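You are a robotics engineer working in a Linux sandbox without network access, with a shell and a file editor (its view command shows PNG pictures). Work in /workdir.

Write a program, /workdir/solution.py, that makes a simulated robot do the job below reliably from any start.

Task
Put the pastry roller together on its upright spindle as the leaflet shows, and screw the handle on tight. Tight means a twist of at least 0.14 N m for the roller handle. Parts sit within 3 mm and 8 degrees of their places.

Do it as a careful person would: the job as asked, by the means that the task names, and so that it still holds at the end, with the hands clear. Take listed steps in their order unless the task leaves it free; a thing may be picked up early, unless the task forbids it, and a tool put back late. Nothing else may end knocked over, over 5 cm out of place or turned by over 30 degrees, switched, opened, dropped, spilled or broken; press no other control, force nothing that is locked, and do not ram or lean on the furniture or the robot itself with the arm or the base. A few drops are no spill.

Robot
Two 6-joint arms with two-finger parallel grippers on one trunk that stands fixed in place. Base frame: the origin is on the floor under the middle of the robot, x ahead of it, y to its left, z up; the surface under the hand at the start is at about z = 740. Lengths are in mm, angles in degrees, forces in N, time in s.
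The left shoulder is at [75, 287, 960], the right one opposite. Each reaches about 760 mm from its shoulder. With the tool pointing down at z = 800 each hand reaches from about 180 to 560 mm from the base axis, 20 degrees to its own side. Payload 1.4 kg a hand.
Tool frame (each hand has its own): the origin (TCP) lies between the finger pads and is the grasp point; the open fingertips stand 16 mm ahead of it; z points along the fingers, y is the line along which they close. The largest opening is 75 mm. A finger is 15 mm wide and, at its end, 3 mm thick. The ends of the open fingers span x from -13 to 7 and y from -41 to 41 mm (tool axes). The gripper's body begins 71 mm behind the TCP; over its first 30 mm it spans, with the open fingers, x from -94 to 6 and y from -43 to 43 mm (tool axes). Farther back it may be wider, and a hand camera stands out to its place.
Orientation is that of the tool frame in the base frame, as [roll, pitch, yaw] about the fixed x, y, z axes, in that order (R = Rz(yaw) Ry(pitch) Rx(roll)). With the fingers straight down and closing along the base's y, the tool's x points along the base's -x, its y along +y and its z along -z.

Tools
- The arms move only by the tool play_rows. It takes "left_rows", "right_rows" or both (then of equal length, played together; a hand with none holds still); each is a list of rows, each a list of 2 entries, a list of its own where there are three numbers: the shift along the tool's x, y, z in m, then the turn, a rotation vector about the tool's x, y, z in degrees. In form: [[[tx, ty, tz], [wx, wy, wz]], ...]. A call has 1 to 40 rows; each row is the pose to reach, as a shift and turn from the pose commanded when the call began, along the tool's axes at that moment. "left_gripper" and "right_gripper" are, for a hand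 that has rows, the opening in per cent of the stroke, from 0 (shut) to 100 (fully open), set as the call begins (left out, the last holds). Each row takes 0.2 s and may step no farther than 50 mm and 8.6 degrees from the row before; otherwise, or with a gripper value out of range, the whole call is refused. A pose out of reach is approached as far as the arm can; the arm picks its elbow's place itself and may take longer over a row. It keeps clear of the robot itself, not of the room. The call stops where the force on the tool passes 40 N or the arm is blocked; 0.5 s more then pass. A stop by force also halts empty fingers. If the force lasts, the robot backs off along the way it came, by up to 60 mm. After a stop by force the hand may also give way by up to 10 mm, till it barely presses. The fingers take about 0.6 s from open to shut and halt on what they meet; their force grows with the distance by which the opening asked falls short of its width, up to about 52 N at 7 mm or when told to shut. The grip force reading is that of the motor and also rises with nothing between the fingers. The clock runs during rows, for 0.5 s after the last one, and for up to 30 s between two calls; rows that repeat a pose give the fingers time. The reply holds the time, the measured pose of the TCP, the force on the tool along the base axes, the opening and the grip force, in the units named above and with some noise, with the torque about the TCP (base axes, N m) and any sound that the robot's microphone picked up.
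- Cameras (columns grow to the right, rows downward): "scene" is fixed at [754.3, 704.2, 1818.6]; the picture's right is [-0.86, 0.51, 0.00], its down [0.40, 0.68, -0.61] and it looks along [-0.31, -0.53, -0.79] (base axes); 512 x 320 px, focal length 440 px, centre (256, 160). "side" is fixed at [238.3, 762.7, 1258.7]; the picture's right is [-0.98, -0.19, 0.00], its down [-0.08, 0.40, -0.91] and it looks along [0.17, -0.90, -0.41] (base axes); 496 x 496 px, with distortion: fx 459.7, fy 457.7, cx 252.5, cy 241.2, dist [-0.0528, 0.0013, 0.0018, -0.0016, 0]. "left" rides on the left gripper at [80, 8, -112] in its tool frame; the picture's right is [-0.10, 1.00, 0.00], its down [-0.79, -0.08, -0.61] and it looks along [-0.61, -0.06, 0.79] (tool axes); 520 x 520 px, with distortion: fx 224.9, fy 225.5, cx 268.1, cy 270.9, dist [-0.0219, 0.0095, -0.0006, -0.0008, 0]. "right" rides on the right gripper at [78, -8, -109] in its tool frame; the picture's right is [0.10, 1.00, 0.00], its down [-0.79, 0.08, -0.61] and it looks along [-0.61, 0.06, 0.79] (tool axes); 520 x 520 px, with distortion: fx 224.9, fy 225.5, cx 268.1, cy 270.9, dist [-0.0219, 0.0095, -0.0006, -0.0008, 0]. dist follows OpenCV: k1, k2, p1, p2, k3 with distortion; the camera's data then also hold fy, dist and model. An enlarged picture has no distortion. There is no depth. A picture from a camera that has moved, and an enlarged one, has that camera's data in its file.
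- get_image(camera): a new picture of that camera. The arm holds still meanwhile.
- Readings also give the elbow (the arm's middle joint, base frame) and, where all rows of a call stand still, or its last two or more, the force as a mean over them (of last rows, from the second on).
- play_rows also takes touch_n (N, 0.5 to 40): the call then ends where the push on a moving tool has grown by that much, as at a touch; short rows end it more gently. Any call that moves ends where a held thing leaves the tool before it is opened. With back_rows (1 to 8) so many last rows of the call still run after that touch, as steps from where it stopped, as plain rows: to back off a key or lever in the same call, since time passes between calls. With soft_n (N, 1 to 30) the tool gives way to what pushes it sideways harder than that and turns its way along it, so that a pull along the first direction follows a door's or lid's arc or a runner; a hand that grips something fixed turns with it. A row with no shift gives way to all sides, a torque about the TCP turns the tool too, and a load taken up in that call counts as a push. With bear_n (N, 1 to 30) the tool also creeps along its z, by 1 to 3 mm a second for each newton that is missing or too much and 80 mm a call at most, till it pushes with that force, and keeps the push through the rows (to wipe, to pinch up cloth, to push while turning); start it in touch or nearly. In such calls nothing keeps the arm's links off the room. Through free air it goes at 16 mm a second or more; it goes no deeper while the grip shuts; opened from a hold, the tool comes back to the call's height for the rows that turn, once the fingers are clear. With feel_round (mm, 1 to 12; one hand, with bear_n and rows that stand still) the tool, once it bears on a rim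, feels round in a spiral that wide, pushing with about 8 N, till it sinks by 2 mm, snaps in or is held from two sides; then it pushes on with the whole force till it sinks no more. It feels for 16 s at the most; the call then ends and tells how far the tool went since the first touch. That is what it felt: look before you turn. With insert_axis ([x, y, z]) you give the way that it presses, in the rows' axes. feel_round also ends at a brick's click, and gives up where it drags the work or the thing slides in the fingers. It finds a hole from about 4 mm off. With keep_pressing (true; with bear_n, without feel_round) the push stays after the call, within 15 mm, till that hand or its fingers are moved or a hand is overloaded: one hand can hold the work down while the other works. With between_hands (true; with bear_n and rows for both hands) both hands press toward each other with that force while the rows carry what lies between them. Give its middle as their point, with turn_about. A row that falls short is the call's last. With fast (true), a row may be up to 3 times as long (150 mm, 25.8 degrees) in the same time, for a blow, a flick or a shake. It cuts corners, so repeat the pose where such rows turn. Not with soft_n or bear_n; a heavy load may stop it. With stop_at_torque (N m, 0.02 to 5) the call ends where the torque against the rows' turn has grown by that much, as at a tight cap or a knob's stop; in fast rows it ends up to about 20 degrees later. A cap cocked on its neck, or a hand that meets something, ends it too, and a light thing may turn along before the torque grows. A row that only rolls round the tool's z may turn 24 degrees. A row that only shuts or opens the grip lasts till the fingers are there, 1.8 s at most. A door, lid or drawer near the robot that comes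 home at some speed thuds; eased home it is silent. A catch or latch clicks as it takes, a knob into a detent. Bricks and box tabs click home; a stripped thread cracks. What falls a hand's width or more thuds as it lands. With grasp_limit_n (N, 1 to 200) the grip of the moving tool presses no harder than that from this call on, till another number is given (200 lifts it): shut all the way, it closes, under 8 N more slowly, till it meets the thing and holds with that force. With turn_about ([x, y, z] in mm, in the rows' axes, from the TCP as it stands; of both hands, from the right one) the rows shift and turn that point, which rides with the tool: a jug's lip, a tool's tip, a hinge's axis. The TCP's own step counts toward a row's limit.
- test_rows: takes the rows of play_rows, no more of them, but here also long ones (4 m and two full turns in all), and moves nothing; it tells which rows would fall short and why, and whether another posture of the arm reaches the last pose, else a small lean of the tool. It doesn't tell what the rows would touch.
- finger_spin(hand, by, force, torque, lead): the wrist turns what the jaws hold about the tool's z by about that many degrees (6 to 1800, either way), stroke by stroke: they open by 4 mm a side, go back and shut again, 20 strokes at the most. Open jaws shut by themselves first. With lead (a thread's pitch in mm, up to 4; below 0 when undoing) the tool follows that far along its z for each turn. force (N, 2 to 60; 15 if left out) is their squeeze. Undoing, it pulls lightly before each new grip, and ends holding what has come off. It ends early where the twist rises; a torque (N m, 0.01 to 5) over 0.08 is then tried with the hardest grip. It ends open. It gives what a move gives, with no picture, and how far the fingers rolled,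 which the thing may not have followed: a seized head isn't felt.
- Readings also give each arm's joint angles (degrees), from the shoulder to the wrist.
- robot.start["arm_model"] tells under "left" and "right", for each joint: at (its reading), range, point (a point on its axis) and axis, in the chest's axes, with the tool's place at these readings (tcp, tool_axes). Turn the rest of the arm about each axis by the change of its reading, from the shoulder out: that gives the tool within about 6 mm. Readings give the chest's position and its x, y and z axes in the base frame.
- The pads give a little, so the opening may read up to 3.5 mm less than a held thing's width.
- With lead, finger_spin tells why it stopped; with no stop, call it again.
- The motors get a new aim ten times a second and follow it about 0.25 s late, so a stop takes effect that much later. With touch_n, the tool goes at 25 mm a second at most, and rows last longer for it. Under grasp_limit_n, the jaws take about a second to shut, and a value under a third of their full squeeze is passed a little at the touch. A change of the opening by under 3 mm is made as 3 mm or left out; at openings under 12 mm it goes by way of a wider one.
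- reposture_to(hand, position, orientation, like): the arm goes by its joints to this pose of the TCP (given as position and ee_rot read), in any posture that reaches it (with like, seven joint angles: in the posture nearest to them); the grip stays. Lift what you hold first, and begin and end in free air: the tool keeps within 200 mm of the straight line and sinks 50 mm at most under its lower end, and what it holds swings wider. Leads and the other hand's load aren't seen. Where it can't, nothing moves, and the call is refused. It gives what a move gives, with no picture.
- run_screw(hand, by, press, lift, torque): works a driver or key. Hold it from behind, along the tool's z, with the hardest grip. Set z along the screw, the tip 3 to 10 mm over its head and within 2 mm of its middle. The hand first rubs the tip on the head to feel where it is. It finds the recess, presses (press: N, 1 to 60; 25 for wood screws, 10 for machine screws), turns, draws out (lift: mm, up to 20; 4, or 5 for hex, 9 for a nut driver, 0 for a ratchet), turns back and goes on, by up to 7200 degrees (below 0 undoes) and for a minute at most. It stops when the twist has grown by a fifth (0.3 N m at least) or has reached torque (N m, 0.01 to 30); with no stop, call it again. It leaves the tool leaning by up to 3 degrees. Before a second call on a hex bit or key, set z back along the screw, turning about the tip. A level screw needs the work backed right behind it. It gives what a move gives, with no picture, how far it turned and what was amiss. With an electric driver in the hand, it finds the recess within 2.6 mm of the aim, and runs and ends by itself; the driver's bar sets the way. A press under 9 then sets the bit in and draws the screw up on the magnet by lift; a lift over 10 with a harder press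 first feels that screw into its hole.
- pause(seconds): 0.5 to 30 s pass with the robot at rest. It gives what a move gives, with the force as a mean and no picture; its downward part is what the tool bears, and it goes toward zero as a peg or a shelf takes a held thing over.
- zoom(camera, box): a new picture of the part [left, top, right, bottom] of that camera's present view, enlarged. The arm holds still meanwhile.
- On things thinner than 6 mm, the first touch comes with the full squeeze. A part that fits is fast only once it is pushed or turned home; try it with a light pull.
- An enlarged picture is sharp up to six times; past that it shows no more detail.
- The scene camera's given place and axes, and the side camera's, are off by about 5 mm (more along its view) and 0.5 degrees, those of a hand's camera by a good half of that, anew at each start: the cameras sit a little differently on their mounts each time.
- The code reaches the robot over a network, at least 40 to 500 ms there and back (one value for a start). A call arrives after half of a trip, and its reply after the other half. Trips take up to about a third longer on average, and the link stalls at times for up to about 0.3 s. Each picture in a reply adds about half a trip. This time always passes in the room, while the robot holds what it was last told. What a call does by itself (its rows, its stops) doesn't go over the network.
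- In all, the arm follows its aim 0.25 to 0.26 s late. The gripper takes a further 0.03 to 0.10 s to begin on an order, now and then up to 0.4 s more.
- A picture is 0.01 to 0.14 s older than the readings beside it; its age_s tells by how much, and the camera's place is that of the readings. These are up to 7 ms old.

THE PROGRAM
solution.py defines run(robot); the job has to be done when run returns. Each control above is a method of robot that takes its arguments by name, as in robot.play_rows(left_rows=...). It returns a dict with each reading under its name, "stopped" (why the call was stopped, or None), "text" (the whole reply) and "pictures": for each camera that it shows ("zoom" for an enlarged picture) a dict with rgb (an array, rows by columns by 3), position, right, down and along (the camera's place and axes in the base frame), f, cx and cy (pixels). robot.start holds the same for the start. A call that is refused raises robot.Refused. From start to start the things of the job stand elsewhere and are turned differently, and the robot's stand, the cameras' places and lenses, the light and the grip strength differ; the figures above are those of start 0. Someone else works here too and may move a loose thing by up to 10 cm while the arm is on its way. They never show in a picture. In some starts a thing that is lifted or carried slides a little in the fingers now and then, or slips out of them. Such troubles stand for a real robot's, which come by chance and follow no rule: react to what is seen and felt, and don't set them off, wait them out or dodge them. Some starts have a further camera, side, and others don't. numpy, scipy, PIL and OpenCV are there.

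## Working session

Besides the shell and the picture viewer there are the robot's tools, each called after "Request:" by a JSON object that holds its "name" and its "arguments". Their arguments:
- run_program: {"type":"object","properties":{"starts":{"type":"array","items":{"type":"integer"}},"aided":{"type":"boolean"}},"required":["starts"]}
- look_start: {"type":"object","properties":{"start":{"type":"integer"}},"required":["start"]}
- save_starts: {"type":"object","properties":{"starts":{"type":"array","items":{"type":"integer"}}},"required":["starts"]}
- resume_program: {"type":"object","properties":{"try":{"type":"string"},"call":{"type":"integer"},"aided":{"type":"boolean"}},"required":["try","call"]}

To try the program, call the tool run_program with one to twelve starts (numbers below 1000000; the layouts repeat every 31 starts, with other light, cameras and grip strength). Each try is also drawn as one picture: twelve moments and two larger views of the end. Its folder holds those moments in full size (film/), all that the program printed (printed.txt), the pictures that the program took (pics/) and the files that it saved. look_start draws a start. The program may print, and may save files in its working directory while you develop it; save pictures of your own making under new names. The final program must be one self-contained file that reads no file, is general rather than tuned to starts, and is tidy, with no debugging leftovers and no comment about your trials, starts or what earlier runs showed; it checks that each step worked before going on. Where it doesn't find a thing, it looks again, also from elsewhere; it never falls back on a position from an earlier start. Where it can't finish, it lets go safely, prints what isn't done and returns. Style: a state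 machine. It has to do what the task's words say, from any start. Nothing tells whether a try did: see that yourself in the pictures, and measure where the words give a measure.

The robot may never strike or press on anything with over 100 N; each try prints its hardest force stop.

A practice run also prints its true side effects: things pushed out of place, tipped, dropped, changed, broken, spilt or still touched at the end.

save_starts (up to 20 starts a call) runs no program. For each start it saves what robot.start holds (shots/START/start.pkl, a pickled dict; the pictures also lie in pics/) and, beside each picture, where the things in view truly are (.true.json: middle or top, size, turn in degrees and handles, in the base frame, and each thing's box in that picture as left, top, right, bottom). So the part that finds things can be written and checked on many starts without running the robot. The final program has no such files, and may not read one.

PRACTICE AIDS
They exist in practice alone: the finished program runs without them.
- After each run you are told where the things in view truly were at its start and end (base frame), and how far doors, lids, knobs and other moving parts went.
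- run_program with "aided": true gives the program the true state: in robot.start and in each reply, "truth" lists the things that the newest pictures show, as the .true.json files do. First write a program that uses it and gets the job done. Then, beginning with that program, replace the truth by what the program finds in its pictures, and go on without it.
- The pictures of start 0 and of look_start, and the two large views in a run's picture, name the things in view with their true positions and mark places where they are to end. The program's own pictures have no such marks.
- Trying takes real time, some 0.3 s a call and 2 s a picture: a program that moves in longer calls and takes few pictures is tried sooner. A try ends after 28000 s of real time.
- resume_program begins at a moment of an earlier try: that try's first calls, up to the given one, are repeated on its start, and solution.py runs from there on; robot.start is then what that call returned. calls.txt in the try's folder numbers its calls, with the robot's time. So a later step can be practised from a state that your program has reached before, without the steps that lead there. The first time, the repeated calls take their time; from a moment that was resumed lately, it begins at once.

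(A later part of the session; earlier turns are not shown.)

```bash
cd /workdir/dev && sed -n 290,560p src/g_job.py
```

```text
            point = weigh_depth(view, point, part.point, 0.25)  # it has not slid since it was taken
        hold.point, hold.axis = (point - arm.pose[0]) @ axes, axis @ axes
        tip, _, strength = fit_tip(view, self.expected_tip, reach, self.bench.stack)
        if strength < FAINT:
            arm.tip = None
            raise Setback("the spindle's tip does not show")
        if arm.tip is None:  # the first look was a wide one
            arm.tip = visit.tip = tip
            self.sight()
        else:
            visit.tip = weigh_depth(view, tip, arm.tip, 1.0 if handle else 0.6)

    def sight_closely(self):
        """Fit the handle's steel end and the tip right under it, in a still closer look."""
        arm, hold, visit = self.arm, self.hold, self.visit
        foot, axes = hold.foot(arm.pose), arm.pose[1]
        view = arm.zoom([foot + 10 * UP, visit.tip - 19 * UP], 8)
        seen, _, strength = fit_upright(view, ferrule_shape, foot, axes @ hold.up, (3, 3, 6, 1, 2))
        tip, _, tip_strength = fit_tip(view, visit.tip, 3.5, self.bench.stack)
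        if min(strength, tip_strength) > FAINT:
            hold.point, visit.tip = hold.point + (seen - foot) @ axes, tip

    @property
    def aim(self):
        """Where to set the held part's foot: on the tip, or after a miss a little before or behind it."""
        step = 1.3 if self.hold.kind is HANDLE else 2.5
        return self.visit.tip + step * AIMS[self.visit.misses] * level_direction(self.visit.yaw)

    def centre(self, point):
        """Nudge the held part plumb over a point, and say how far off it stays."""
        arm, hold = self.arm, self.hold
        foot = hold.foot(arm.pose)
        return arm.nudge(hold.standing(np.r_[point[:2], foot[2]], self.visit.yaw),
                         (foot - arm.pose[0]) @ arm.pose[1], 0.5 if hold.kind is HANDLE else 1.0)

    @property
    def height(self):
        """How high the held part's foot stands over the spindle's tip."""
        return (self.hold.foot(self.arm.pose) - self.visit.tip)[2]

    def lower_to(self, height, step):
        self.arm.shift_by((height - self.height) * UP, step)
        self.check_grip()

    def align(self):
        """Bring the held part upright over the spindle's tip, so high that it does not hide it."""
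        arm, hold = self.arm, self.hold
        height, bias = 10 + 0.6 * hold.kind.radius, np.zeros(3)
        for _ in range(7):
            goal = self.aim + height * UP
            self.settle(hold.standing(goal - bias, self.visit.yaw))
            self.check_grip()
            bias += 0.6 * np.clip(hold.foot(arm.pose) - goal, -8, 8)
            if self.height < height - 5:
                continue
            self.sight()
            if (flat_distance(hold.foot(arm.pose), self.aim) < 6 and self.height > height - 8
                    and angle_between(arm.pose[1] @ hold.up, UP) < 3 and self.centre(self.aim) < 2):
                return self.enter
        raise Setback(f"the {hold.kind.name} did not come over the spindle's tip")

    def enter(self):
        """Lower the part over the tip; the handle, which has little play, after another look."""
        handle = self.hold.kind is HANDLE
        if self.height > 7:
            self.lower_to(5.0, 3.0)
        if handle:
            self.sight_closely()
        self.centre(self.aim)
        self.lower_to(-7.0, 1.5)
        if handle:
            return self.engage if self.see_joint()[1] < ENTERED else self.retry
        return self.thread if self.height < -4 else self.retry

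    def retry(self):
        """Lift a part that has missed the tip, for another try."""
        self.lower_to(12.0, 3.0)
        self.visit.misses += 1
        if self.visit.misses == len(AIMS):
            raise Setback(f"the {self.hold.kind.name} does not go over the spindle's tip")
        return self.align

    def thread(self):
        """Bring the ring down the shaft as far as the hand can go, and let it slide home."""
        arm, hold = self.arm, self.hold
        low = self.visit.tip[2] - min(TIP - self.bench.top - 4, 76)
        goal = hold.standing(np.r_[hold.foot(arm.pose)[:2], low], self.visit.yaw)
        arm.follow(arm.line(goal, 3.0))
        self.let_go()
        self.draw_back()
        return self.inspect

    def inspect(self):
        """See that the ring rests on the stack."""
        arm, kind = self.arm, self.wanted
        seat = self.visit.tip + (self.bench.top + kind.height / 2 - TIP) * UP
        view = arm.zoom([seat], 34)
        point = fit_part(view, kind, seat, UP, 8)[0]
        if colour_on_top(view, kind, point) != kind.colour or abs(point[2] - seat[2]) > 6:
            raise Setback(f"the {kind.name} does not show on the stack")
        self.bench.stack.append(kind)
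        arm.tip, self.visit = self.visit.tip, None
        return self.choose

    # ------------------------------------------------------------------------ screwing the handle on

    def see_joint(self):
        """The collar's top, and the gap that is left between it and the handle."""
        arm = self.arm
        if self.hold:
            foot, reach, most = self.hold.foot(arm.pose), 4.0, 20.0
        else:
            foot, reach, most = self.visit.tip - 5 * UP, 10.0, 12.0
        view = arm.zoom([foot - (most + 5) * UP, foot + 8 * UP], 15 + reach)
        foot, gap, strength = fit_joint(view, foot, reach, most)
        if strength < FAINT:
            raise Setback("the handle does not show on the spindle")
        return foot - gap * UP, gap

    def swing(self, end, step, height=4.0):
        """The path on which the hand goes round the spindle, to an angle from the visit's heading."""
        arm, visit = self.arm, self.visit
        start = wrap(heading(np.cross(arm.pose[1][:, 1], UP)) - visit.yaw)
        angles = np.linspace(start, end, int(abs(end - start) / step) + 2)[1:]
        known, tops = zip(*sorted(visit.tops.items()))
        feet = np.array([np.interp(angles, known, way) for way in np.array(tops).T]).T + height * UP
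        return arm.path([visit.hold.standing(foot, visit.yaw + angle) for foot, angle in zip(feet, angles)])

    def engage(self):
        """Turn the handle back and then on, and try with a light pull whether its thread has caught."""
        arm, visit = self.arm, self.visit
        visit.stroke = half_stroke(self.bench, arm, self.hold) or 35
        visit.tops = {0: visit.tip + (SHOULDER - TIP) * UP}
        self.bench.stack.append(HANDLE)
        for end in visit.stroke, -visit.stroke:
            arm.follow(self.swing(end, 5.0, 1.0))
            self.check_grip()
        low = arm.pose[0][2]
        for _ in range(3):
            if arm.pose[0][2] < low + 4:
                arm.shift_by((low + 9 - arm.pose[0][2]) * UP, 2.0)
        try:
            caught = self.see_joint()[1] < ENTERED
        finally:
            arm.shift_by((low - arm.pose[0][2]) * UP, 2.0)
        if not caught:
            self.bench.stack.pop()
            return self.retry
        self.let_go()
        return self.regrip

    def regrip(self):
        """Swing back round the handle with open fingers and take it again, lightly."""
        arm, visit, hold = self.arm, self.visit, self.visit.hold
        hold.point, hold.axis = np.array([hold.point[0], 0, 2.5]), unit(hold.axis * [1, 0, 1])
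        for end in -visit.stroke, visit.stroke:
            if end not in visit.tops:
                arm.move(self.swing(end, 7.5))
                visit.tops[end] = self.see_joint()[0]
        arm.move(self.swing(visit.stroke, 7.5))
        self.hold = hold
        arm.grip(0, grasp_limit_n=visit.squeeze)
        self.check_grip()
        return self.screw

    def screw(self):
        """One stroke.  The light grip is a clutch: a tight handle presses the fingers apart and slips by."""
        arm, visit, gaps, twists = self.arm, self.visit, [], []
        path = self.swing(-visit.stroke, 5.0)
        for piece in path[:-9], path[-9:-6], path[-6:-3], path[-3:]:
            arm.follow(piece)
            gaps.append(arm.gap)
            twists.append(arm.twist)
        self.let_go()
        visit.twists.append(twists)
        if np.ptp(gaps) > 1.4:
            idle = np.percentile(visit.twists, 30, axis=0)
            if max(twists - idle) > TIGHT and self.see_joint()[1] < SEATED:
                return self.finish
            visit.squeeze = min(visit.squeeze + 2, 20)
        if len(visit.twists) % 24 == 0:
            raise Setback("the handle does not come tight")
        return self.regrip

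    def finish(self):
        self.draw_back()
        self.park()
        print("The roller is assembled and its handle is tight.")

    # ------------------------------------------------------------------------ setbacks

    def back_off(self):
        """Open empty fingers, and bring the hand into free air: off the spindle, or up from the table."""
        arm = self.arm
        if self.hold and (arm.gap < 4 or not self.missing):
            self.let_go()
        point = arm.pose[0]
        if self.bench.plate and flat_distance(point, self.bench.plate.point) < 35 and point[2] > SEAT:
            if self.hold:
                arm.shift_by(max(TIP + 30 - self.hold.foot(arm.pose)[2], 0) * UP, 3.0)
            else:
                self.draw_back()
        elif point[2] < TABLE + 70:
            arm.shift_by((TABLE + 75 - point[2]) * way_up(point), 4.0)

    def recover(self):
        """Get clear; then put down what is still in the fingers, or look for what is not."""
        if self.grasp:
            self.failed.append(self.grasp)
            self.grasp = None
        self.back_off()
        self.arm.trim = np.zeros(3)
        if self.bench.plate is None:
            return self.calibrate
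        if self.hold:
            return self.lay_aside
        return self.survey if self.missing else self.revisit

    def revisit(self):
        """Go back to the spindle, to see whether the part that was brought there is on it."""
        visit, handle = self.visit, self.wanted is HANDLE
        self.use(visit.arm)
        arm, visit.returns = self.arm, visit.returns + 1
        yaw = visit.yaw + 10 * (-1) ** visit.returns * (not handle)
        pose = visit.hold.standing(visit.tip + max(self.bench.top - TIP, -60) * UP * (not handle), yaw)
        arm.grip(75)
        self.travel((pose[0] - STAND_OFF * level_direction(yaw), pose[1]))
        if not handle:
            return self.inspect
        self.bench.stack = list(LEAFLET[:-1])
        top, gap = self.see_joint()
        if gap > ENTERED:
            raise Setback("the handle is not on its thread")
        self.bench.stack.append(HANDLE)
        visit.stroke, visit.tops = visit.stroke or 35, {0: top}
        arm.move(arm.line(visit.hold.standing(top + 4 * UP, yaw), 6.0))
        return self.regrip

    def set_down(self):
        """Lower the held thing where the hand is, till it touches, and let go of it."""
        self.arm.shift_by((TABLE + 10 - self.arm.pose[0][2]) * UP, 4.0, touch_n=12)
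        self.let_go()
        self.back_off()

    def give_up(self):
        """Put down what is held, draw the hand clear and tell what is left undone."""
        steps = self.back_off, self.lay_aside, self.set_down, self.park
        for step in steps if self.bench.plate else ():
            try:
                if self.hold or step in (self.back_off, self.park):
                    step()
            except Exception as setback:
                print(f"While drawing clear: {setback}.")
        undone = [f"the {kind.name} is not on" for kind in self.missing] + ["the handle is not tight"]
        print(f"Not done: {'; '.join(undone)}.")


def run(robot):
    Job(robot).run()
```

```bash
cd /workdir/dev && cat src/b_view.py src/b_zoom.py
```

```text
# ---------------------------------------------------------------------------- pictures


class View:
    """A picture with its lens and the camera's pose."""

    def __init__(self, picture, arm=None, wood=None):
        self.rgb = picture["rgb"]
        self.focal = np.array([picture["f"], picture.get("fy", picture["f"])], float)
        self.centre = np.array([picture["cx"], picture["cy"]], float)
        self.dist = np.array(picture.get("dist", np.zeros(5)), float)
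        self.origin = np.array(picture["position"], float)
        self.axes = np.array([picture["right"], picture["down"], picture["along"]], float).T
        self.size = np.array(self.rgb.shape[1::-1])
        self.given, self.arm = (self.origin, self.axes), arm
        if arm:
            point, axes = arm.read
            self.given = (self.origin - point) @ axes, axes.T @ self.axes
            self.ride(arm.q)
        logs = np.log(cv2.GaussianBlur(self.rgb.astype(np.float32), (0, 0), 0.8) + 6)
        tint = np.dstack([logs[..., 0] - logs[..., 1], logs[..., 2] - logs[..., 1], logs[..., 1]])
        self.wood = wood_tint(tint) if wood is None else wood
        self.tint = tint - self.wood  # redness, blueness and lightness against the table's wood

    def ride(self, q):
        """Put a hand's camera where its arm truly holds it at joint readings q."""
        point, axes = self.arm.pose_at(q)
        self.q, self.axes = q, axes @ self.given[1]
        self.origin = point + axes @ (self.given[0] + self.arm.mount)

    def set_errors(self, errors):
        """Mend a fixed camera's given pose by a turn and a shift."""
        self.origin, self.axes = self.given[0] + errors[3:], turn(errors[:3]) @ self.given[1]

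    def pixels(self, points):
        local = (np.asarray(points, float) - self.origin) @ self.axes
        x, y = np.moveaxis(local[..., :2] / np.maximum(local[..., 2:], 1.0), -1, 0)
        k1, k2, p1, p2, k3 = self.dist
        r2 = np.minimum(x * x + y * y, 4.0)
        gain = 1 + r2 * (k1 + r2 * (k2 + r2 * k3))
        bent = np.stack([x * gain + 2 * p1 * x * y + p2 * (r2 + 2 * x * x),
                         y * gain + p1 * (r2 + 2 * y * y) + 2 * p2 * x * y], axis=-1)
        return bent * self.focal + self.centre

    def local_rays(self, pixels):
        plain = (np.asarray(pixels, float).reshape(-1, 1, 2) - self.centre) / self.focal
        plain = cv2.undistortPoints(plain, np.eye(3), self.dist)[:, 0]
        return unit(np.c_[plain, np.ones(len(plain))])

    def rays(self, pixels):
        return self.local_rays(pixels) @ self.axes.T

    def on_level(self, pixels, z):
        """Where the rays through pixels meet the level plane at height z."""
        rays = self.rays(pixels)
        return self.origin + rays * ((z - self.origin[2]) / np.minimum(rays[:, 2:], -1e-3))

    def shows(self, pixels, margin=0):
        return np.all((pixels >= margin) & (pixels <= self.size - 1 - margin), axis=-1)

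    def look_up(self, image, points):
        """The values of an image of this view at points in space; zero outside it."""
        pixels = self.pixels(points)
        at = np.clip(np.round(pixels), 0, self.size - 1).astype(int)
        return image[at[..., 1], at[..., 0]] * self.shows(pixels)

    def mask(self, colour):
        red, blue, light = np.moveaxis(self.tint, -1, 0)
        if colour == "red":
            return grown((red > 0.45) & (light > -2.6)) & (red > 0.3)
        if colour == "blue":
            return grown((red < -0.4) & (blue > 0.7)) & (blue > 0.42)
        if colour == "navy":
            return (red < -0.17) & (blue > 0.27) & (blue < 0.8) & (light < -0.8)
        if colour == "pale":
            bluish = grown((red < -0.33) & (blue > 0.45), 3)
            return (red < -0.06) & (blue > 0.13) & (light > -0.8) & ~bluish
        if colour == "brass":
            return (blue < -0.45) & (red < 0.08 - 0.09 * blue) & (light > -1.4)
        if colour == "orange":
            return (blue < -0.3) & (red >= 0.08 - 0.09 * blue) & (red < 0.5) & (light > -1.6)
        wood = (abs(red) < 0.07) & (abs(blue + 0.05) < 0.17) & (light > -0.9)
        if colour == "wood":
            return wood
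        # Wood in any light: its colour deepens in the shade.
        shade = np.clip(-light, 0, None)
        return wood | (abs(red - 0.12 * shade) < 0.06) & (abs(blue + 0.45 * shade) < 0.17) & (shade < 1)


def grown(mask, by=2):
    return ndimage.binary_dilation(mask, iterations=by)


def wood_tint(tint):
    """The table's own tint in a wide picture, which takes out the camera's colour cast."""
    red, blue, light = np.moveaxis(tint, -1, 0)
    woody = (red > 0.12) & (red < 0.38) & (blue > -0.68) & (blue < -0.25) & (light > 4.2)
    if woody.sum() < 500:
        woody = light > np.median(light)
    return np.median(tint[woody], axis=0)


# ---------------------------------------------------------------------------- finding things


@dataclass(eq=False)
class Thing:
    """A part somewhere: its middle and its axis (a handle's points to its steel end)."""
    kind: Kind
    point: np.ndarray
    axis: np.ndarray


def outlines(mask, least=10):
    """The convex outline of each whole blob in a mask, with the share of it that is filled."""
    mask = cv2.morphologyEx(mask.astype(np.uint8), cv2.MORPH_CLOSE, np.ones((3, 3), np.uint8))
    for contour in cv2.findContours(mask, cv2.RETR_EXTERNAL, cv2.CHAIN_APPROX_SIMPLE)[0]:
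        hull = cv2.convexHull(contour)
        area = cv2.contourArea(hull)
        corners = hull[:, 0]
        if area >= least and corners.min() > 0 and np.all(corners < np.array(mask.shape[::-1]) - 1):
            yield corners.astype(float), cv2.contourArea(contour) / area


def middle_of(outline):
    moments = cv2.moments(outline[:, :2].astype(np.float32))
    if moments["m00"] < 1:
        return outline.mean(axis=0)
    return np.array([moments["m10"] / moments["m00"], moments["m01"] / moments["m00"], outline[0, 2]])


def wood_around(view, wood, outline, gap=9.0):
    """The share of bare table on a line that runs round an outline."""
    middle = middle_of(outline)
    ways = np.array([level_direction(yaw) for yaw in range(0, 360, 12)])
    reach = ((outline - middle) @ ways.T).max(axis=0)
    return view.look_up(wood, middle + ways * (reach[:, None] + gap)).mean()


# What of a lying ring shows in its colour: height of its middle, width, and thickness.
RING_LOOKS = {CRIMPER: (7, 49, 8), SPIKED: (8, 43, 9), LONG: (9, 22, 18), SHORT: (5, 22, 10),
              COLLAR: (7, 25, 5)}


def find_rings(view, wood):
    for kind, (height, width, thickness) in RING_LOOKS.items():
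        for corners, _ in outlines(view.mask(kind.colour)):
            outline = view.on_level(corners, TABLE + height)
            middle = middle_of(outline)
            away = (middle - view.origin) * [1, 1, 0]
            stretch = np.linalg.norm(away) / (view.origin[2] - middle[2])
            across = np.ptp(outline @ np.cross(UP, unit(away))) / width
            along = np.ptp(outline @ unit(away)) / (width + thickness * stretch)
            if (stretch < 4 and 0.72 < across < 1.3 and 0.62 < along < 1.35
                    and wood_around(view, wood, outline) > 0.55):
                yield Thing(kind, np.r_[middle[:2], TABLE + kind.height / 2], UP)


def find_plates(view, wood):
    for corners, _ in outlines(view.mask("navy"), 60):
        outline = view.on_level(corners, TABLE + 6)
        middle, sides, yaw = cv2.minAreaRect(outline[:, :2].astype(np.float32))
        if (100 < max(sides) < 150 and 65 < min(sides) < 110
                and wood_around(view, wood, outline) > 0.45):
            yield Thing(PLATE, np.r_[middle, TABLE + 4],
                        level_direction(yaw + (90 if sides[1] > sides[0] else 0)))


def handle_body(middle, axis):
    """The corners of the wooden part of a handle that lies on one of its six faces."""
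    side = np.cross(UP, axis)
    six = np.radians(np.arange(0, 360, 60))
    section = HANDLE.radius * (np.outer(np.cos(six), side) + np.outer(np.sin(six), UP))
    return middle + np.r_[section - 37.5 * axis, section + 27.5 * axis]


def overlap(a, b):
    """Intersection over union of the convex hulls of two sets of pixels."""
    a, b = (cv2.convexHull(p.astype(np.float32)) for p in (a, b))
    both = cv2.intersectConvexConvex(a, b)[0]
    return both / (cv2.contourArea(a) + cv2.contourArea(b) - both + 1e-6)


def find_handles(view, wood):
    pale = cv2.blur(view.mask("pale").astype(np.float32), (3, 3))
    for corners, filled in outlines(view.mask("orange"), 40):
        outline = view.on_level(corners, TABLE + 14)
        middle = middle_of(outline)
        if filled < 0.7 or not 45 < np.ptp(outline, axis=0).max() < 160:
            continue
        fit, yaw = max((overlap(corners, view.pixels(handle_body(
            middle + 5 * level_direction(yaw), level_direction(yaw)))), yaw)
            for yaw in range(0, 180, 5))
        if fit < 0.6 or wood_around(view, wood, outline) < 0.65:
            continue
        ends = level_direction(yaw) * [[1], [-1]]
        cap = np.array(list(product((34, 38, 42), (-7, 0, 7), (0, 6, 11))), float)
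        steel = [view.look_up(pale, middle + cap @ [end, np.cross(UP, end), UP]).mean() for end in ends]
        axis = ends[np.argmax(steel)]
        yield Thing(HANDLE, middle + 5 * axis, axis * max(np.ptp(steel), 0.01))


def find_things(view):
    """All that looks like a part lying on the table in a wide picture."""
    wood = view.mask("shaded wood")
    handles = list(find_handles(view, wood))
    caps = [h.point + end * 32 * unit(h.axis) for h in handles for end in (1, -1)]
    rings = [ring for ring in find_rings(view, wood)
             if ring.kind is not COLLAR or all(flat_distance(ring.point, cap) > 17 for cap in caps)]
    return [thing for thing in rings + handles + list(find_plates(view, wood))
            if 100 < thing.point[0] < 900 and abs(thing.point[1]) < 650]


# ---------------------------------------------------------------------------- close looks
# A shape is an array of short pieces of edge, each five points in space.

CLEAR, FAINT = 0.56, 0.45  # the strength of a fit that needs no second try, and the least one
ALONG_PIECE = np.linspace(-0.4, 0.4, 5)


def arc(frame, radius, z, middle=0.0, span=360.0):
    """An arc round a frame's z axis; its angle counts from the frame's x axis."""
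    count = int(np.clip(np.radians(span) * radius / 3.5, 3, 14))
    steps = (np.arange(count)[:, None] + 0.5 + ALONG_PIECE) / count - 0.5
    angle = np.radians(middle + span * steps)
    local = np.dstack([radius * np.cos(angle), radius * np.sin(angle), np.full(angle.shape, z)])
    return frame[0] + local @ frame[1].T


def stroke(frame, a, b, count):
    steps = (np.arange(count)[:, None] + 0.5 + ALONG_PIECE) / count
    return frame[0] + (np.array(a) + steps[..., None] * np.subtract(b, a)) @ frame[1].T


def walls(view, frame, radius, low, high, count):
    """The two lines along which a cylinder's wall turns out of sight."""
    x = radius ** 2 / max((view.origin - frame[0]) @ frame[1][:, 0], radius + 0.1)
    y = np.sqrt(radius ** 2 - x ** 2)
    return np.concatenate([stroke(frame, (x, way * y, low), (x, way * y, high), count)
                           for way in (1, -1)])


def facing(view, point, axis):
    """A frame at a point with z along an axis and x toward the camera."""
    y = unit(np.cross(axis, view.origin - point))
    return point, np.array([np.cross(y, axis), y, axis]).T


def ring_shape(view, point, axis, kind):
    """The chamfered edges of a ring's bore and of its plain, round body."""
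    frame, top, radius = facing(view, point, axis), kind.height / 2, kind.hub
    parts = [arc(frame, 6.0, top), arc(frame, 5.3, top - 0.7, 180, 150),
             arc(frame, radius - 0.5, top), arc(frame, radius, top - 0.5, 0, 180)]
    if kind is SPIKED:
        parts.append(arc(frame, radius, 0.4 - top, 0, 80))
    elif kind is not CRIMPER:
        parts += [arc(frame, radius, 0.3 - top, 0, 160),
                  walls(view, frame, radius, 1 - top, top - 1, int(kind.height / 3))]
    return np.concatenate(parts)


def collar_shape(view, top, axis):
    """The end collar, seen from about its own height."""
    frame = facing(view, top, axis)
    return np.concatenate([arc(frame, COLLAR.radius, z, 0, 170) for z in (-0.5, -8.6)]
                          + [walls(view, frame, COLLAR.radius, -8, -1, 8)])


def tip_shape(view, point, axis, stack):
    """The spindle's threaded tip, with the bare shaft or the top of the stack below it."""
    frame, top = facing(view, point, axis), top_of(stack) - TIP
    if COLLAR in stack:
        return np.concatenate([arc(frame, 3.0, 0, 0, 160), walls(view, frame, 3.7, -7.5, -2.5, 3),
                               collar_shape(view, point + top * axis, axis)])
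    low = max(top + 2, -36)
    return np.concatenate([arc(frame, 3.05, 0), walls(view, frame, 3.95, -7, -2, 2),
                           arc(frame, 3.95, -8.1, 0, 120), arc(frame, SHAFT_RADIUS, -9.3, 0, 170),
                           walls(view, frame, SHAFT_RADIUS, low, -10, int(-low / 6))])


def ferrule_shape(view, foot, axis):
    """The handle's steel end; the axis points from its foot into the handle."""
    frame = facing(view, foot, axis)
    return np.concatenate([arc(frame, FERRULE_RADIUS, z, 0, 170) for z in (0.45, 9.8)]
                          + [walls(view, frame, FERRULE_RADIUS, 1, 9, 8)])


def edges_in_sight(view, point, axis, face):
    """The way to each long edge that a handle shows, and how far it runs; face is the way one face looks."""
    axes = facing(view, point, -axis)[1]
    ways = [level_direction(heading(face @ axes) + corner) for corner in range(30, 360, 60)]
    return [(axes @ way, 66 if way[0] > 0.47 else 36) for way in ways if way[0] > -0.34]


def handle_shape(view, point, axis, edges):
    """A handle's steel end and its long edges."""
    frame = facing(view, point + HANDLE.height / 2 * axis, -axis)
    parts = [ferrule_shape(view, frame[0], -axis)]
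    for way, end in edges:
        x, y = HANDLE.radius * unit((way @ frame[1])[:2])
        parts.append(stroke(frame, (x, y, 13), (x, y, end), 8))
    return np.concatenate(parts)


def finger_shape(pose, gap):
    outline = [(-14, 0, 6.5), (-5, 0, 16), (7, 0, 16), (7, 1.5, 16), (7, 4.2, 6)]
    corners = [(np.array(outline) + [0, gap / 2, 0]) * [1, way, 1] for way in (1, -1)]
    return np.concatenate([stroke(pose, a, b, count) for side in corners
                           for a, b, count in zip(side, side[1:], (2, 4, 2, 4))])


def edge_strength(view, blur, pixels, normals):
    """How clearly, from 0 to 1, the picture has an edge along each piece."""
    image = cv2.GaussianBlur(np.sqrt(view.rgb.astype(np.float32)), (0, 0), blur)
    at = pixels.reshape(len(pixels), -1, 2).astype(np.float32)
    slope = sum(cv2.remap(cv2.Sobel(image, -1, 1 - k, k), at, None, cv2.INTER_LINEAR)
                .reshape(*pixels.shape[:3], 3) * normals[..., k, None] for k in (0, 1))
    step = np.linalg.norm(slope.mean(axis=2), axis=-1) * blur / 3.2
    return step / (step + 0.7)


def lattice(spans, halves):
    """All combinations of evenly spaced numbers, so many each side of zero up to a span."""
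    steps = [span * np.arange(-half, half + 1) / max(half, 1) for span, half in zip(spans, halves)]
    return np.stack(np.meshgrid(*steps), axis=-1).reshape(-1, len(steps))


def fit_shape(view, shape, reach, distance):
    """The numbers x for which shape(x) lies best on the picture's edges, and how well it does.

    x holds a shift across, up and along the line of sight, then two turns, then any length
    of the shape's own; reach holds how far each may go.
    """
    reach, x = np.array(reach, float), np.zeros(len(reach))
    scale = view.focal[0] / distance
    for blur, side, share in ((0.45, None, 1.0), (0.25, 0.6, 0.7), (0.14, 0.25, 0.25), (0.12, 0.08, 0.08)):
        pixels = view.pixels(shape(x))
        slopes = np.array([view.pixels(shape(x + one)) - pixels for one in np.eye(len(x))])
        normals = unit(np.gradient(pixels, axis=1))[..., ::-1] * [1, -1]
        blur = max(blur * scale, 0.8)
        if side is None:  # search the whole reach, without the turns
            halves = np.round(reach * np.linalg.norm(slopes, axis=-1).mean(axis=(1, 2)) / scale / 0.7)
            halves[3:5] = 0
            tries = lattice(0.9 * reach, halves)
            strength = np.concatenate([
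                edge_strength(view, blur, pixels + np.tensordot(some, slopes, 1), normals).mean(axis=1)
                for some in np.array_split(tries, len(tries) // 4000 + 1)])
        else:  # refine, with each piece moving only across itself
            spans = np.r_[side, side, share * reach[2:5], np.full(len(x[5:]), side)]
            tries = lattice(spans, [2, 2, 3, 2, 2, 2][:len(x)])
            moves = np.round(tries @ (slopes * normals).sum(axis=-1).mean(axis=-1) * 4).astype(int)
            most = abs(moves).max()
            profiles = edge_strength(view, blur, pixels + np.multiply.outer(
                np.arange(-most, most + 1) / 4, normals), normals)
            strength = np.take_along_axis(profiles, moves + most, axis=0).mean(axis=1)
        best = np.argmax(strength - 0.002 * (((x + tries) / reach) ** 2).sum(axis=1))
        x = x + tries[best]
    return x, strength[best]


def fit_upright(view, shape, point, axis, reach):
    """Fit shape(view, point, axis, ...) near a guess: the point, axis, ... and the fit's strength."""
    sight = unit(point - view.origin)
    across = unit(np.cross(sight, axis))
    ways = np.array([across, np.cross(across, sight), sight])
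    turns = np.array([across, np.cross(across, axis)])

    def moved(x):
        return point + x[:3] @ ways, turn(x[3:5] @ turns) @ axis, *x[5:]

    x, strength = fit_shape(view, lambda x: shape(view, *moved(x)), reach,
                            np.linalg.norm(point - view.origin))
    return *moved(x), strength


def fit_part(view, kind, point, axis, reach, face=UP, depth=10):
    if kind is HANDLE:
        shape = partial(handle_shape, edges=edges_in_sight(view, point, axis, face))
    else:
        shape = partial(ring_shape, kind=kind)
    return fit_upright(view, shape, point, axis, (reach, reach, depth, 5, 3))


def best_fit(view, kind, point, axis, reach, pivot, face=UP):
    """Fit a part and, if that is weak, try again farther round and turned about a pivot."""
    best = fit_part(view, kind, point, axis, reach, face)
    for angle in (0, 8, -8, 16, -16, 26, -26):
        swivel = turn(angle * pivot)
        edge_on = kind is not HANDLE and angle_between(swivel @ axis, view.origin - point) > 83
        if best[2] < CLEAR and not edge_on:
            other = fit_part(view, kind, point, swivel @ axis, max(reach, 11), swivel @ face, 22)
            if other[2] > best[2] + 0.04:
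                best = other
    return best


def fit_tip(view, point, reach, stack):
    return fit_upright(view, partial(tip_shape, stack=stack), point, UP, (reach, reach, reach + 2, 0.3, 3))


def weigh_depth(view, seen, expected, trust):
    """The point on the line of sight to seen whose distance lies between that seen and that expected."""
    share = trust + (1 - trust) * flat_distance(expected, view.origin) / flat_distance(seen, view.origin)
    return view.origin + share * (seen - view.origin)


def fit_joint(view, foot, reach, most):
    """The handle's foot, the gap (up to most) from it down to the collar, and the fit's strength."""
    def shape(view, foot, axis, gap):
        top = foot - (most / 2 + gap) * axis
        return np.concatenate([ferrule_shape(view, foot, axis), collar_shape(view, top, axis)])

    foot, _, gap, strength = fit_upright(view, shape, foot, UP, (reach, reach, reach + 2, 2, 3, most / 2))
    return foot, most / 2 + gap, strength


def colour_on_top(view, kind, point):
    """The colour that shows round the shaft, where the top of a ring should be."""
    frame = facing(view, point, UP)
    points = np.concatenate([arc(frame, radius, kind.height / 2, 0, 220) for radius in (7.5, 8.5, 9.5)])
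    return next((colour for colour in ("brass", "blue", "red")
                 if view.look_up(view.mask(colour), points).mean() > 0.4), "pale")


def fit_fingers(view, pose, gap):
    """How far the fingertips show from where they should, and the fit's strength."""
    sight = unit(pose[0] + pose[1] @ FINGERTIP - view.origin)
    ways = np.array([pose[1][:, 1], np.cross(pose[1][:, 1], sight), sight])
    x, strength = fit_shape(view, lambda x: finger_shape((pose[0] + x @ ways, pose[1]), gap),
                            (8, 8, 16), 146.0)
    return x @ ways, strength
```

```bash
cd /workdir/dev && cat src/d_survey.py; cat spy.py; cat build.sh ed.py
```

```text
# ---------------------------------------------------------------------------- the survey

# How large errors are likely to be: an arm's joints and its TCP; a fixed camera's axes and place.
ARM_SPREAD = (0.5, 0.6, 0.6, 3.0, 2.5, 2.5, 2.5, 2.5, 2.5)
CAMERA_SPREAD = (0.5, 0.5, 0.5, 6.0, 6.0, 6.0)


class Sighting:
    """A thing seen in one view, kept as a ray so that it follows the view's corrections."""

    def __init__(self, view, thing):
        self.view, self.kind, self.axis, self.z = view, thing.kind, thing.axis, thing.point[2]
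        self.ray = unit((thing.point - view.origin) @ view.axes)

    @property
    def point(self):
        ray = self.view.axes @ self.ray
        return self.view.origin + ray * (self.z - self.view.origin[2]) / min(ray[2], -0.05)

    def miss(self, point):
        """How far from this sighting a point would show, in pixels."""
        return (unit((point - self.view.origin) @ self.view.axes) - self.ray) * self.view.focal[0]


def sightings_in(views):
    return [Sighting(view, thing) for view in views for thing in find_things(view)]


def remount(views):
    """Let the views from the hands follow a change of their arms' calibration."""
    for view in views:
        if view.arm:
            view.ride(view.q)


def rough_errors(arm, sightings):
    """The wrist errors, on a coarse grid, at which most sightings of a kind fall together."""
    seen = [s for s in sightings if s.view.arm in (arm, None)]

    def sight_lines(errors):
        arm.set_errors(errors)
        remount({s.view for s in seen})
        return np.reshape([(s.view.origin - s.z * UP, s.view.axes @ s.ray) for s in seen], (-1, 2, 3))

    grid = np.pad(lattice([7.5, 6, 6], [5, 4, 4]), ((0, 0), (3, 3)))
    lines = sight_lines(np.zeros(9))
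    lines = lines + np.tensordot(grid, [sight_lines(one) - lines for one in np.eye(9)], 1)
    places = lines[:, :, 0] - lines[:, :, 1] * lines[:, :, 0, 2:] / np.minimum(lines[:, :, 1, 2:], -0.05)
    score = -0.01 * (grid ** 2).sum(axis=1)
    for (i, a), (j, b) in combinations(enumerate(seen), 2):
        if a.kind is b.kind and a.view is not b.view:
            score += np.exp(-0.5 * (flat_distance(places[:, i], places[:, j]) / 16) ** 2)
    return grid[np.argmax(score)]


def gather(sightings, within):
    """Groups of sightings of one thing each, the best supported first."""
    points = np.array([s.point for s in sightings]).reshape(-1, 3)
    kinds = np.array([s.kind.name for s in sightings])
    apart = np.where(kinds[:, None] == kinds, flat_distance(points[:, None], points), np.inf)
    left, groups = np.ones(len(sightings), bool), []
    while left.any():
        seed = np.argmax((np.exp(-2 * (apart / within) ** 2) * left).sum(axis=1) * left)
        members = left & (apart[seed] < within)
        groups.append([s for s, member in zip(sightings, members) if member])
        left &= ~members
    return groups


def place_of(group):
    return np.median([s.point for s in group], axis=0)


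def adjust(errors, views, groups):
    """Refine the errors of arms and fixed cameras so that all views agree on where things are."""
    groups = [group for group in groups if len(group) > 1]
    spreads = [ARM_SPREAD if isinstance(owner, Arm) else CAMERA_SPREAD for owner in errors]
    places = np.array([place_of(group) for group in groups]).reshape(-1, 3)

    def misses(x):
        *parts, flat = np.split(x, np.cumsum([len(spread) for spread in spreads]))
        for owner, part in zip(errors, parts):
            errors[owner] = part
            owner.set_errors(part)
        remount(views)
        places[:, :2] = flat.reshape(-1, 2)
        seen = [s.miss(place) * (0.4 if s.kind in (PLATE, HANDLE) else 1.0)
                for place, group in zip(places, groups) for s in group]
        return np.r_[0.7 * np.concatenate(parts) / np.concatenate(spreads), np.ravel(seen)]

    start = np.concatenate([*errors.values(), places[:, :2].ravel()])
    misses(least_squares(misses, start, loss="soft_l1", x_scale="jac", ftol=1e-4).x)


def calibrate(arms, views):
    sightings = sightings_in(views)
    errors = {arm: rough_errors(arm, sightings) for arm in arms}
    for arm in arms:
        arm.set_errors(errors[arm])
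    remount(views)
    errors.update({view: np.zeros(6) for view in views if not view.arm})
    for within in (35.0, 15.0):
        adjust(errors, views, gather(sightings_in(views), within))


def before_spindle(view, point, spindle):
    """Whether a point shows where the spindle and its stack may stand in a view."""
    shaft = spindle + np.outer(np.linspace(10, TIP - TABLE, 30), UP) - view.origin
    return np.min(np.linalg.norm(np.cross(shaft, unit(point - view.origin)), axis=1)) < 24


def thing_of(group):
    kind, axes = group[0].kind, np.array([s.axis for s in group])
    if kind is PLATE:
        axes = axes * np.sign(axes @ axes[0])[:, None]
    return Thing(kind, place_of(group), unit(axes.sum(axis=0) + 1e-6 * axes[0]))


def shows_bare(view, thing):
    """Whether a view shows nothing but wood where a thing should be."""
    rim = [thing.point + 0.75 * min(thing.kind.radius, 18) * level_direction(yaw) for yaw in range(0, 360, 30)]
    return view.look_up(view.mask("wood"), rim).mean() > 0.8


def take_stock(views, plate=None):
    """The spindle's plate and all loose things on which the views agree, the best supported first."""
    sightings = sightings_in(views)
    plates = gather([s for s in sightings if s.kind is PLATE], 25.0)
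    if plate is None and plates:
        plate = thing_of(plates[0])
    if plate is None:
        return None, []
    loose = [s for s in sightings if s.kind is not PLATE and not before_spindle(s.view, s.point, plate.point)]
    things = []
    for group in gather(loose, 18.0):
        thing = thing_of(group)
        if (len(group) >= min(2, len(views)) and len(group) > sum(shows_bare(view, thing) for view in views)
                and all(room_between(thing, other) > -5 for other in things + [plate])):
            things.append(thing)
    return plate, things


def distance_to(thing, points):
    """The signed distance of points from a thing that lies on the table."""
    away = np.asarray(points, float) - thing.point
    height = abs(away[..., 2]) - (14.0 if thing.kind is HANDLE else thing.kind.height / 2)
    if thing.kind in (PLATE, HANDLE):
        length, width = (60.0, 40.0) if thing.kind is PLATE else (37.5, 15.0)
        sides = [abs(away @ thing.axis) - length, abs(away @ np.cross(UP, thing.axis)) - width]
    else:
        sides = [np.linalg.norm(away[..., :2], axis=-1) - thing.kind.radius]
    sides = np.array(sides + [height])
    return np.linalg.norm(np.maximum(sides, 0), axis=0) + np.minimum(sides.max(axis=0), 0)


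def room_between(a, b):
    """The gap between two things on the table; below zero they would overlap."""
    ends = np.outer([-23, 0, 23], a.axis) if a.kind is HANDLE else np.zeros((1, 3))
    gap = distance_to(b, (a.point + ends) * [1, 1, 0] + b.point[2] * UP)
    return gap.min() - a.kind.radius


# ======== development harness (not part of the solution) ========
import pickle, time, traceback, builtins
np.set_printoptions(precision=1,suppress=True,linewidth=220)
LOG=open('log.txt','w'); KEEP=[]; JOB=[None]
def log(*a): builtins.print(*a,file=LOG,flush=True)
def print(*a): log('PRINT',*a); builtins.print(*a)
class Spy:
    def __init__(s,r): s.r=r; s.start=r.start; s.truth=[]; s.Refused=r.Refused; s.n=0; s.t=0
    def __getattr__(s,n):
        def f(**k):
            s.n+=1; o=getattr(s.r,n)(**k); s.t=o.get('time_s',s.t)
            if n in('get_image','zoom'): s.truth=o.get('truth',[])
            if o.get('stopped'): log('    STOP',s.n,o['stopped'][:250])
            if n=='test_rows' and 'short' in o['text']: log('    TEST',s.n,o['text'][:150])
            for l in o.get('text','').split('\n'):
                if ': ' not in l[:45] or any(w in l for w in('sound','heard','reach')):
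                    if n=='play_rows' and l and not l.startswith('stopped') and ('allow a turn' not in l or 'out of reach' in l): log('    TEXT',s.n,l[:200])
            return o
        return f
def tr(name,near):
    c=[np.array(t['centre'],float) for t in JOB[0].robot.truth if t['name']==name]
    return min(c,key=lambda p:np.linalg.norm(p-near)) if c else np.full(3,np.nan)
class Bug(BaseException): pass
SETBACKS_ALLOWED=10
STATE=['']
def keep(v,**k):
    a=v.arm; j=JOB[0]
    KEEP.append(dict(tag=STATE[0],call=j.robot.n,jpg=cv2.imencode('.webp',v.rgb,[cv2.IMWRITE_WEBP_QUALITY,101])[1],focal=v.focal,centre=v.centre,dist=v.dist,given=v.given,origin=v.origin,axes=v.axes,wood=v.wood,name=a and a.name,pose=a and a.pose,read=a and a.read,gap=a and a.gap,truth=j.robot.truth,kind=j.wanted.name,**k))
_init=View.__init__
def _vinit(s,*a,**k): _init(s,*a,**k); keep(s)
View.__init__=_vinit
def _wrapfit(name):
    f=globals()[name]
    def g(view,*a,**k):
        r=f(view,*a,**k); KEEP[-1].setdefault('fits',[]).append((name,[x.name if isinstance(x,Kind) else [y.name for y in x] if isinstance(x,list) else x for x in a if not callable(x)],r))
        if name!='fit_fingers':
            guess=a[1] if isinstance(a[0],Kind) else a[0]
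            F=facing(view,r[0],UP)[1]*[-1,-1,1]; log(f'    {name} #{len(KEEP)-1} moved',(r[0]-guess)@F,'axis',r[1]@F*57.3,'s',round(float(r[2]),2))
        else: log('    fingers',r)
        return r
    globals()[name]=g
for _n in [n for n in('fit_part','fit_tip','fit_fingers') if n in globals()]: _wrapfit(_n)
def _wrapstate(name):
    f=getattr(Job,name)
    def g(s,*a,**k):
        STATE[0]=name; log(f'{name} call {s.robot.n} t {s.robot.t:.0f}',*((s.wanted.name,) if name=='choose' else ()))
        pickle.dump((s.robot.n,name,{k:v for k,v in snapshot(s).items()}),SNAP); SNAP.flush()
        try: r=f(s,*a,**k)
        except (Setback,s.robot.Refused): raise
        except Exception: log(traceback.format_exc()); raise Bug()
        a_=s.arm
        if name=='approach': log('   trim',a_.trim,'next',r.__name__)
        if name=='calibrate': log('  ',[(x.offsets,x.shift,x.mount) for x in s.arms],s.bench.plate.point,sorted(t.kind.name[:2] for t in s.bench.things)); cv2.imwrite('clutter.png',np.clip(np.minimum(s.bench.clutter*6+60,s.bench.backdrop*6),0,255).astype('u1')[::-1,::-1])
        if name=='choose' and s.grasp: g_=s.grasp; log('  ',g_.arm.name,g_.thing.point,'yaw',round(heading(np.cross(g_.axes[:,1],UP))),'lean',round(np.degrees(np.arctan2(-g_.axes[2,0],-g_.axes[2,2]))),'roll',round(g_.axes[2,1]*57),'gap',g_.gap,'syaw',g_.yaw and round(g_.yaw))
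        if name=='take': log('   hold',s.hold.point,'gap',a_.gap)
        return r
    g.__name__=name; setattr(Job,name,g)
SNAP=open('snap.pkl','wb'); import zlib
def snapshot(j):
    ids={}
    def pack(o):
        if isinstance(o,Kind): return ('K',o.name)
        if isinstance(o,View): return ('V',{k:pack(v) for k,v in o.__dict__.items() if k not in('rgb','tint')})
        if isinstance(o,(Arm,Thing,Grasp,Hold,Bench,Visit)):
            if id(o) in ids: return ('R',ids[id(o)])
            ids[id(o)]=len(ids); return ('O',ids[id(o)],type(o).__name__,{k:pack(v) for k,v in o.__dict__.items() if k not in('robot','reply','grid','bare')})
        if isinstance(o,(list,tuple)) and not (o and isinstance(o[0],np.ndarray)): return ('L',[pack(x) for x in o])
        if isinstance(o,np.ndarray) and o.size>9999: return ('Z',o.shape,zlib.compress(np.diff(np.clip(o,-120,120).round().astype('i1').ravel(),prepend=np.int8(0)).tobytes()))
        return ('P',o)
    return {k:pack(v) for k,v in j.__dict__.items() if k!='robot' and not callable(v)}
def restore(j,snap):
    objs={}; kinds={k.name:k for k in(CRIMPER,SPIKED,LONG,SHORT,COLLAR,HANDLE,PLATE)}
    def un(p):
        if p[0]=='K': return kinds[p[1]]
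        if p[0]=='R': return objs[p[1]]
        if p[0]=='Z': return np.cumsum(np.frombuffer(zlib.decompress(p[2]),'i1'),dtype='i1').reshape(p[1]).astype(float)
        if p[0]=='L': return [un(x) for x in p[1]]
        if p[0]=='P': return p[1].astype(float) if isinstance(p[1],np.ndarray) and p[1].dtype=='f2' else p[1]
        if p[0]=='V': o=View.__new__(View); o.__dict__.update({k:un(v) for k,v in p[1].items()}); return o
        c=globals()[p[2]]; o=Bench() if c is Bench else Arm(j.robot,'left') if c is Arm and 'left_position' in j.robot.start else c.__new__(c); objs[p[1]]=o
        if c is Arm: o.robot=j.robot
        o.__dict__.update({k:un(v) for k,v in p[3].items()})
        if c is Bench: o.bare=o.clutter>0
        return o
    j.__dict__.update({k:un(v) for k,v in snap.items()})
import inspect as _i
for _n,_f in list(Job.__dict__.items()):
    if _i.isfunction(_f) and _n not in('__init__','run','check_grip','lift','back_off','see_joint','let_go','park','draw_back','overviews','sight_closely','sight') and len(_i.signature(_f).parameters)==1: _wrapstate(_n)
def _wrapsight(name):
    _sight=getattr(Job,name)
    def _s(s,*a):
        t0=s.visit.tip; h0=s.hold.point; r=_sight(s,*a); seen,tip=s.hold,s.visit.tip; c=seen.thing(s.arm.pose).point; F=np.array([level_direction(s.visit.yaw),level_direction(s.visit.yaw+90),UP]).T
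        e=((c-tip)-(tr(seen.kind.name,c)-tr('roller spindle',tip)-105*UP))@F
        log('    ERR',seen.kind.name[:6],s.arm.name,e,'miss',(seen.foot(s.arm.pose)-tip)@F,'tilt',(s.arm.pose[1]@seen.up@F)[:2]*57.3,*(('close',(tip-t0)@F,s.arm.pose[1]@(seen.point-h0)@F) if name!='sight' else ()))
        return r
    setattr(Job,name,_s)
_wrapsight('sight'); _wrapsight('sight_closely')
_settle=Job.settle
def _se(s,pose,*a,**k):
    n=s.robot.n; r=_settle(s,pose,*a,**k); log('    settle',s.robot.n-n,s.arm.pose[0]-pose[0]); return r
Job.settle=_se
NUDGE=[0]; MOVES=[]
_play=Arm.play
def _pl(s,aims,**k):
    q0,a0=s.q,inverse(s.side,s.aim)[0]; r=_play(s,aims,**k)
    MOVES.append(dict(call=s.robot.n,t=s.robot.t,state=STATE[0],nudge=NUDGE[0],side=s.side,q0=q0,a0=a0,q1=s.q,a1=inverse(s.side,s.aim)[0],forth=s.forth.copy(),lag=s.lag.copy(),known=s.aim_known,ok=r,rows=len(aims),kind=JOB[0].hold and JOB[0].hold.kind.name,F=s.reply[s.name+'_contact_force'],gap=s.gap,opts=k)); return r
Arm.play=_pl
_nudge=Arm.nudge
def _nu(s,*a):
    n=s.robot.n; NUDGE[0]=1; r=_nudge(s,*a); NUDGE[0]=0; log('    nudge',s.robot.n-n,round(r,1)); return r
Arm.nudge=_nu
_fj=fit_joint
QUIET=[0]
def fit_joint(v,p,*m):
    r=_fj(v,p,*m); j=JOB[0]; a=j.arm; T=j.robot.truth
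    log('    joint #%d'%(len(KEEP)-1),r[0]-p,'gap',round(r[1],1),'s',round(float(r[2]),2),'F',a.reply[a.name+'_contact_force'],[(t['centre'],t['yaw'],t['tilt']) for t in T if t['name'] in('roller handle','roller spindle')]); return r
_follow=Arm.follow
def _fo(s,*a,**k):
    r=_follow(s,*a,**k)
    if STATE[0]=='screw':
        QUIET.append((s.gap,s.twist))
        if len(QUIET)==5: log('    gaps',[x[0] for x in QUIET[1:]],'Tz',[x[1] for x in QUIET[1:]],'grip',s.reply[s.name+'_grip_force'],'F',s.reply[s.name+'_contact_force']); del QUIET[1:]
    return r
Arm.follow=_fo
RESUME=None
def run(robot):
    t0=time.time()
    try:
        if RESUME:
            j=Job.__new__(Job); j.robot=Spy(robot); JOB[0]=j; f=open(f'/workdir/runs/{RESUME[0]}/snap.pkl','rb')
            while True:
                n,name,snap=pickle.load(f)
                if n==RESUME[1] and name==RESUME[2]: break
            base=Job.__new__(Job)
            if 'left_position' in robot.start: Job.__init__(j,j.robot)
            restore(j,snap); j.robot.n=n
            first=getattr(j,RESUME[3] if len(RESUME)>3 else name); j.calibrate=first
        else: j=Job(Spy(robot)); JOB[0]=j
        j.run()
    except Bug: print('BUG')
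    except Exception: log(traceback.format_exc()); raise
    finally: log('END',round(time.time()-t0),'s real',len(KEEP),'pics'); [pickle.dump(KEEP[i:i+60],open('keep%s.pkl'%(i//60 or ''),'wb')) for i in range(0,len(KEEP),60)]; pickle.dump(MOVES,open('moves.pkl','wb'))
#!/bin/bash
cd /workdir/dev; cat src/*.py > sol.py; cat sol.py "$@" > ../solution.py
def sub(p,*pairs):
    s=open(p).read()
    for a,b in pairs:
        if isinstance(a,tuple):
            assert s.count(a[0])==1,(p,a,s.count(a[0])); i=s.index(a[0]); j=s.index(a[1],i+1) if a[1] else len(s); s=s[:i]+b+s[j:]
        else:
            assert s.count(a)==1,(p,a,s.count(a)); s=s.replace(a,b)
    open(p,'w').write(s)
```

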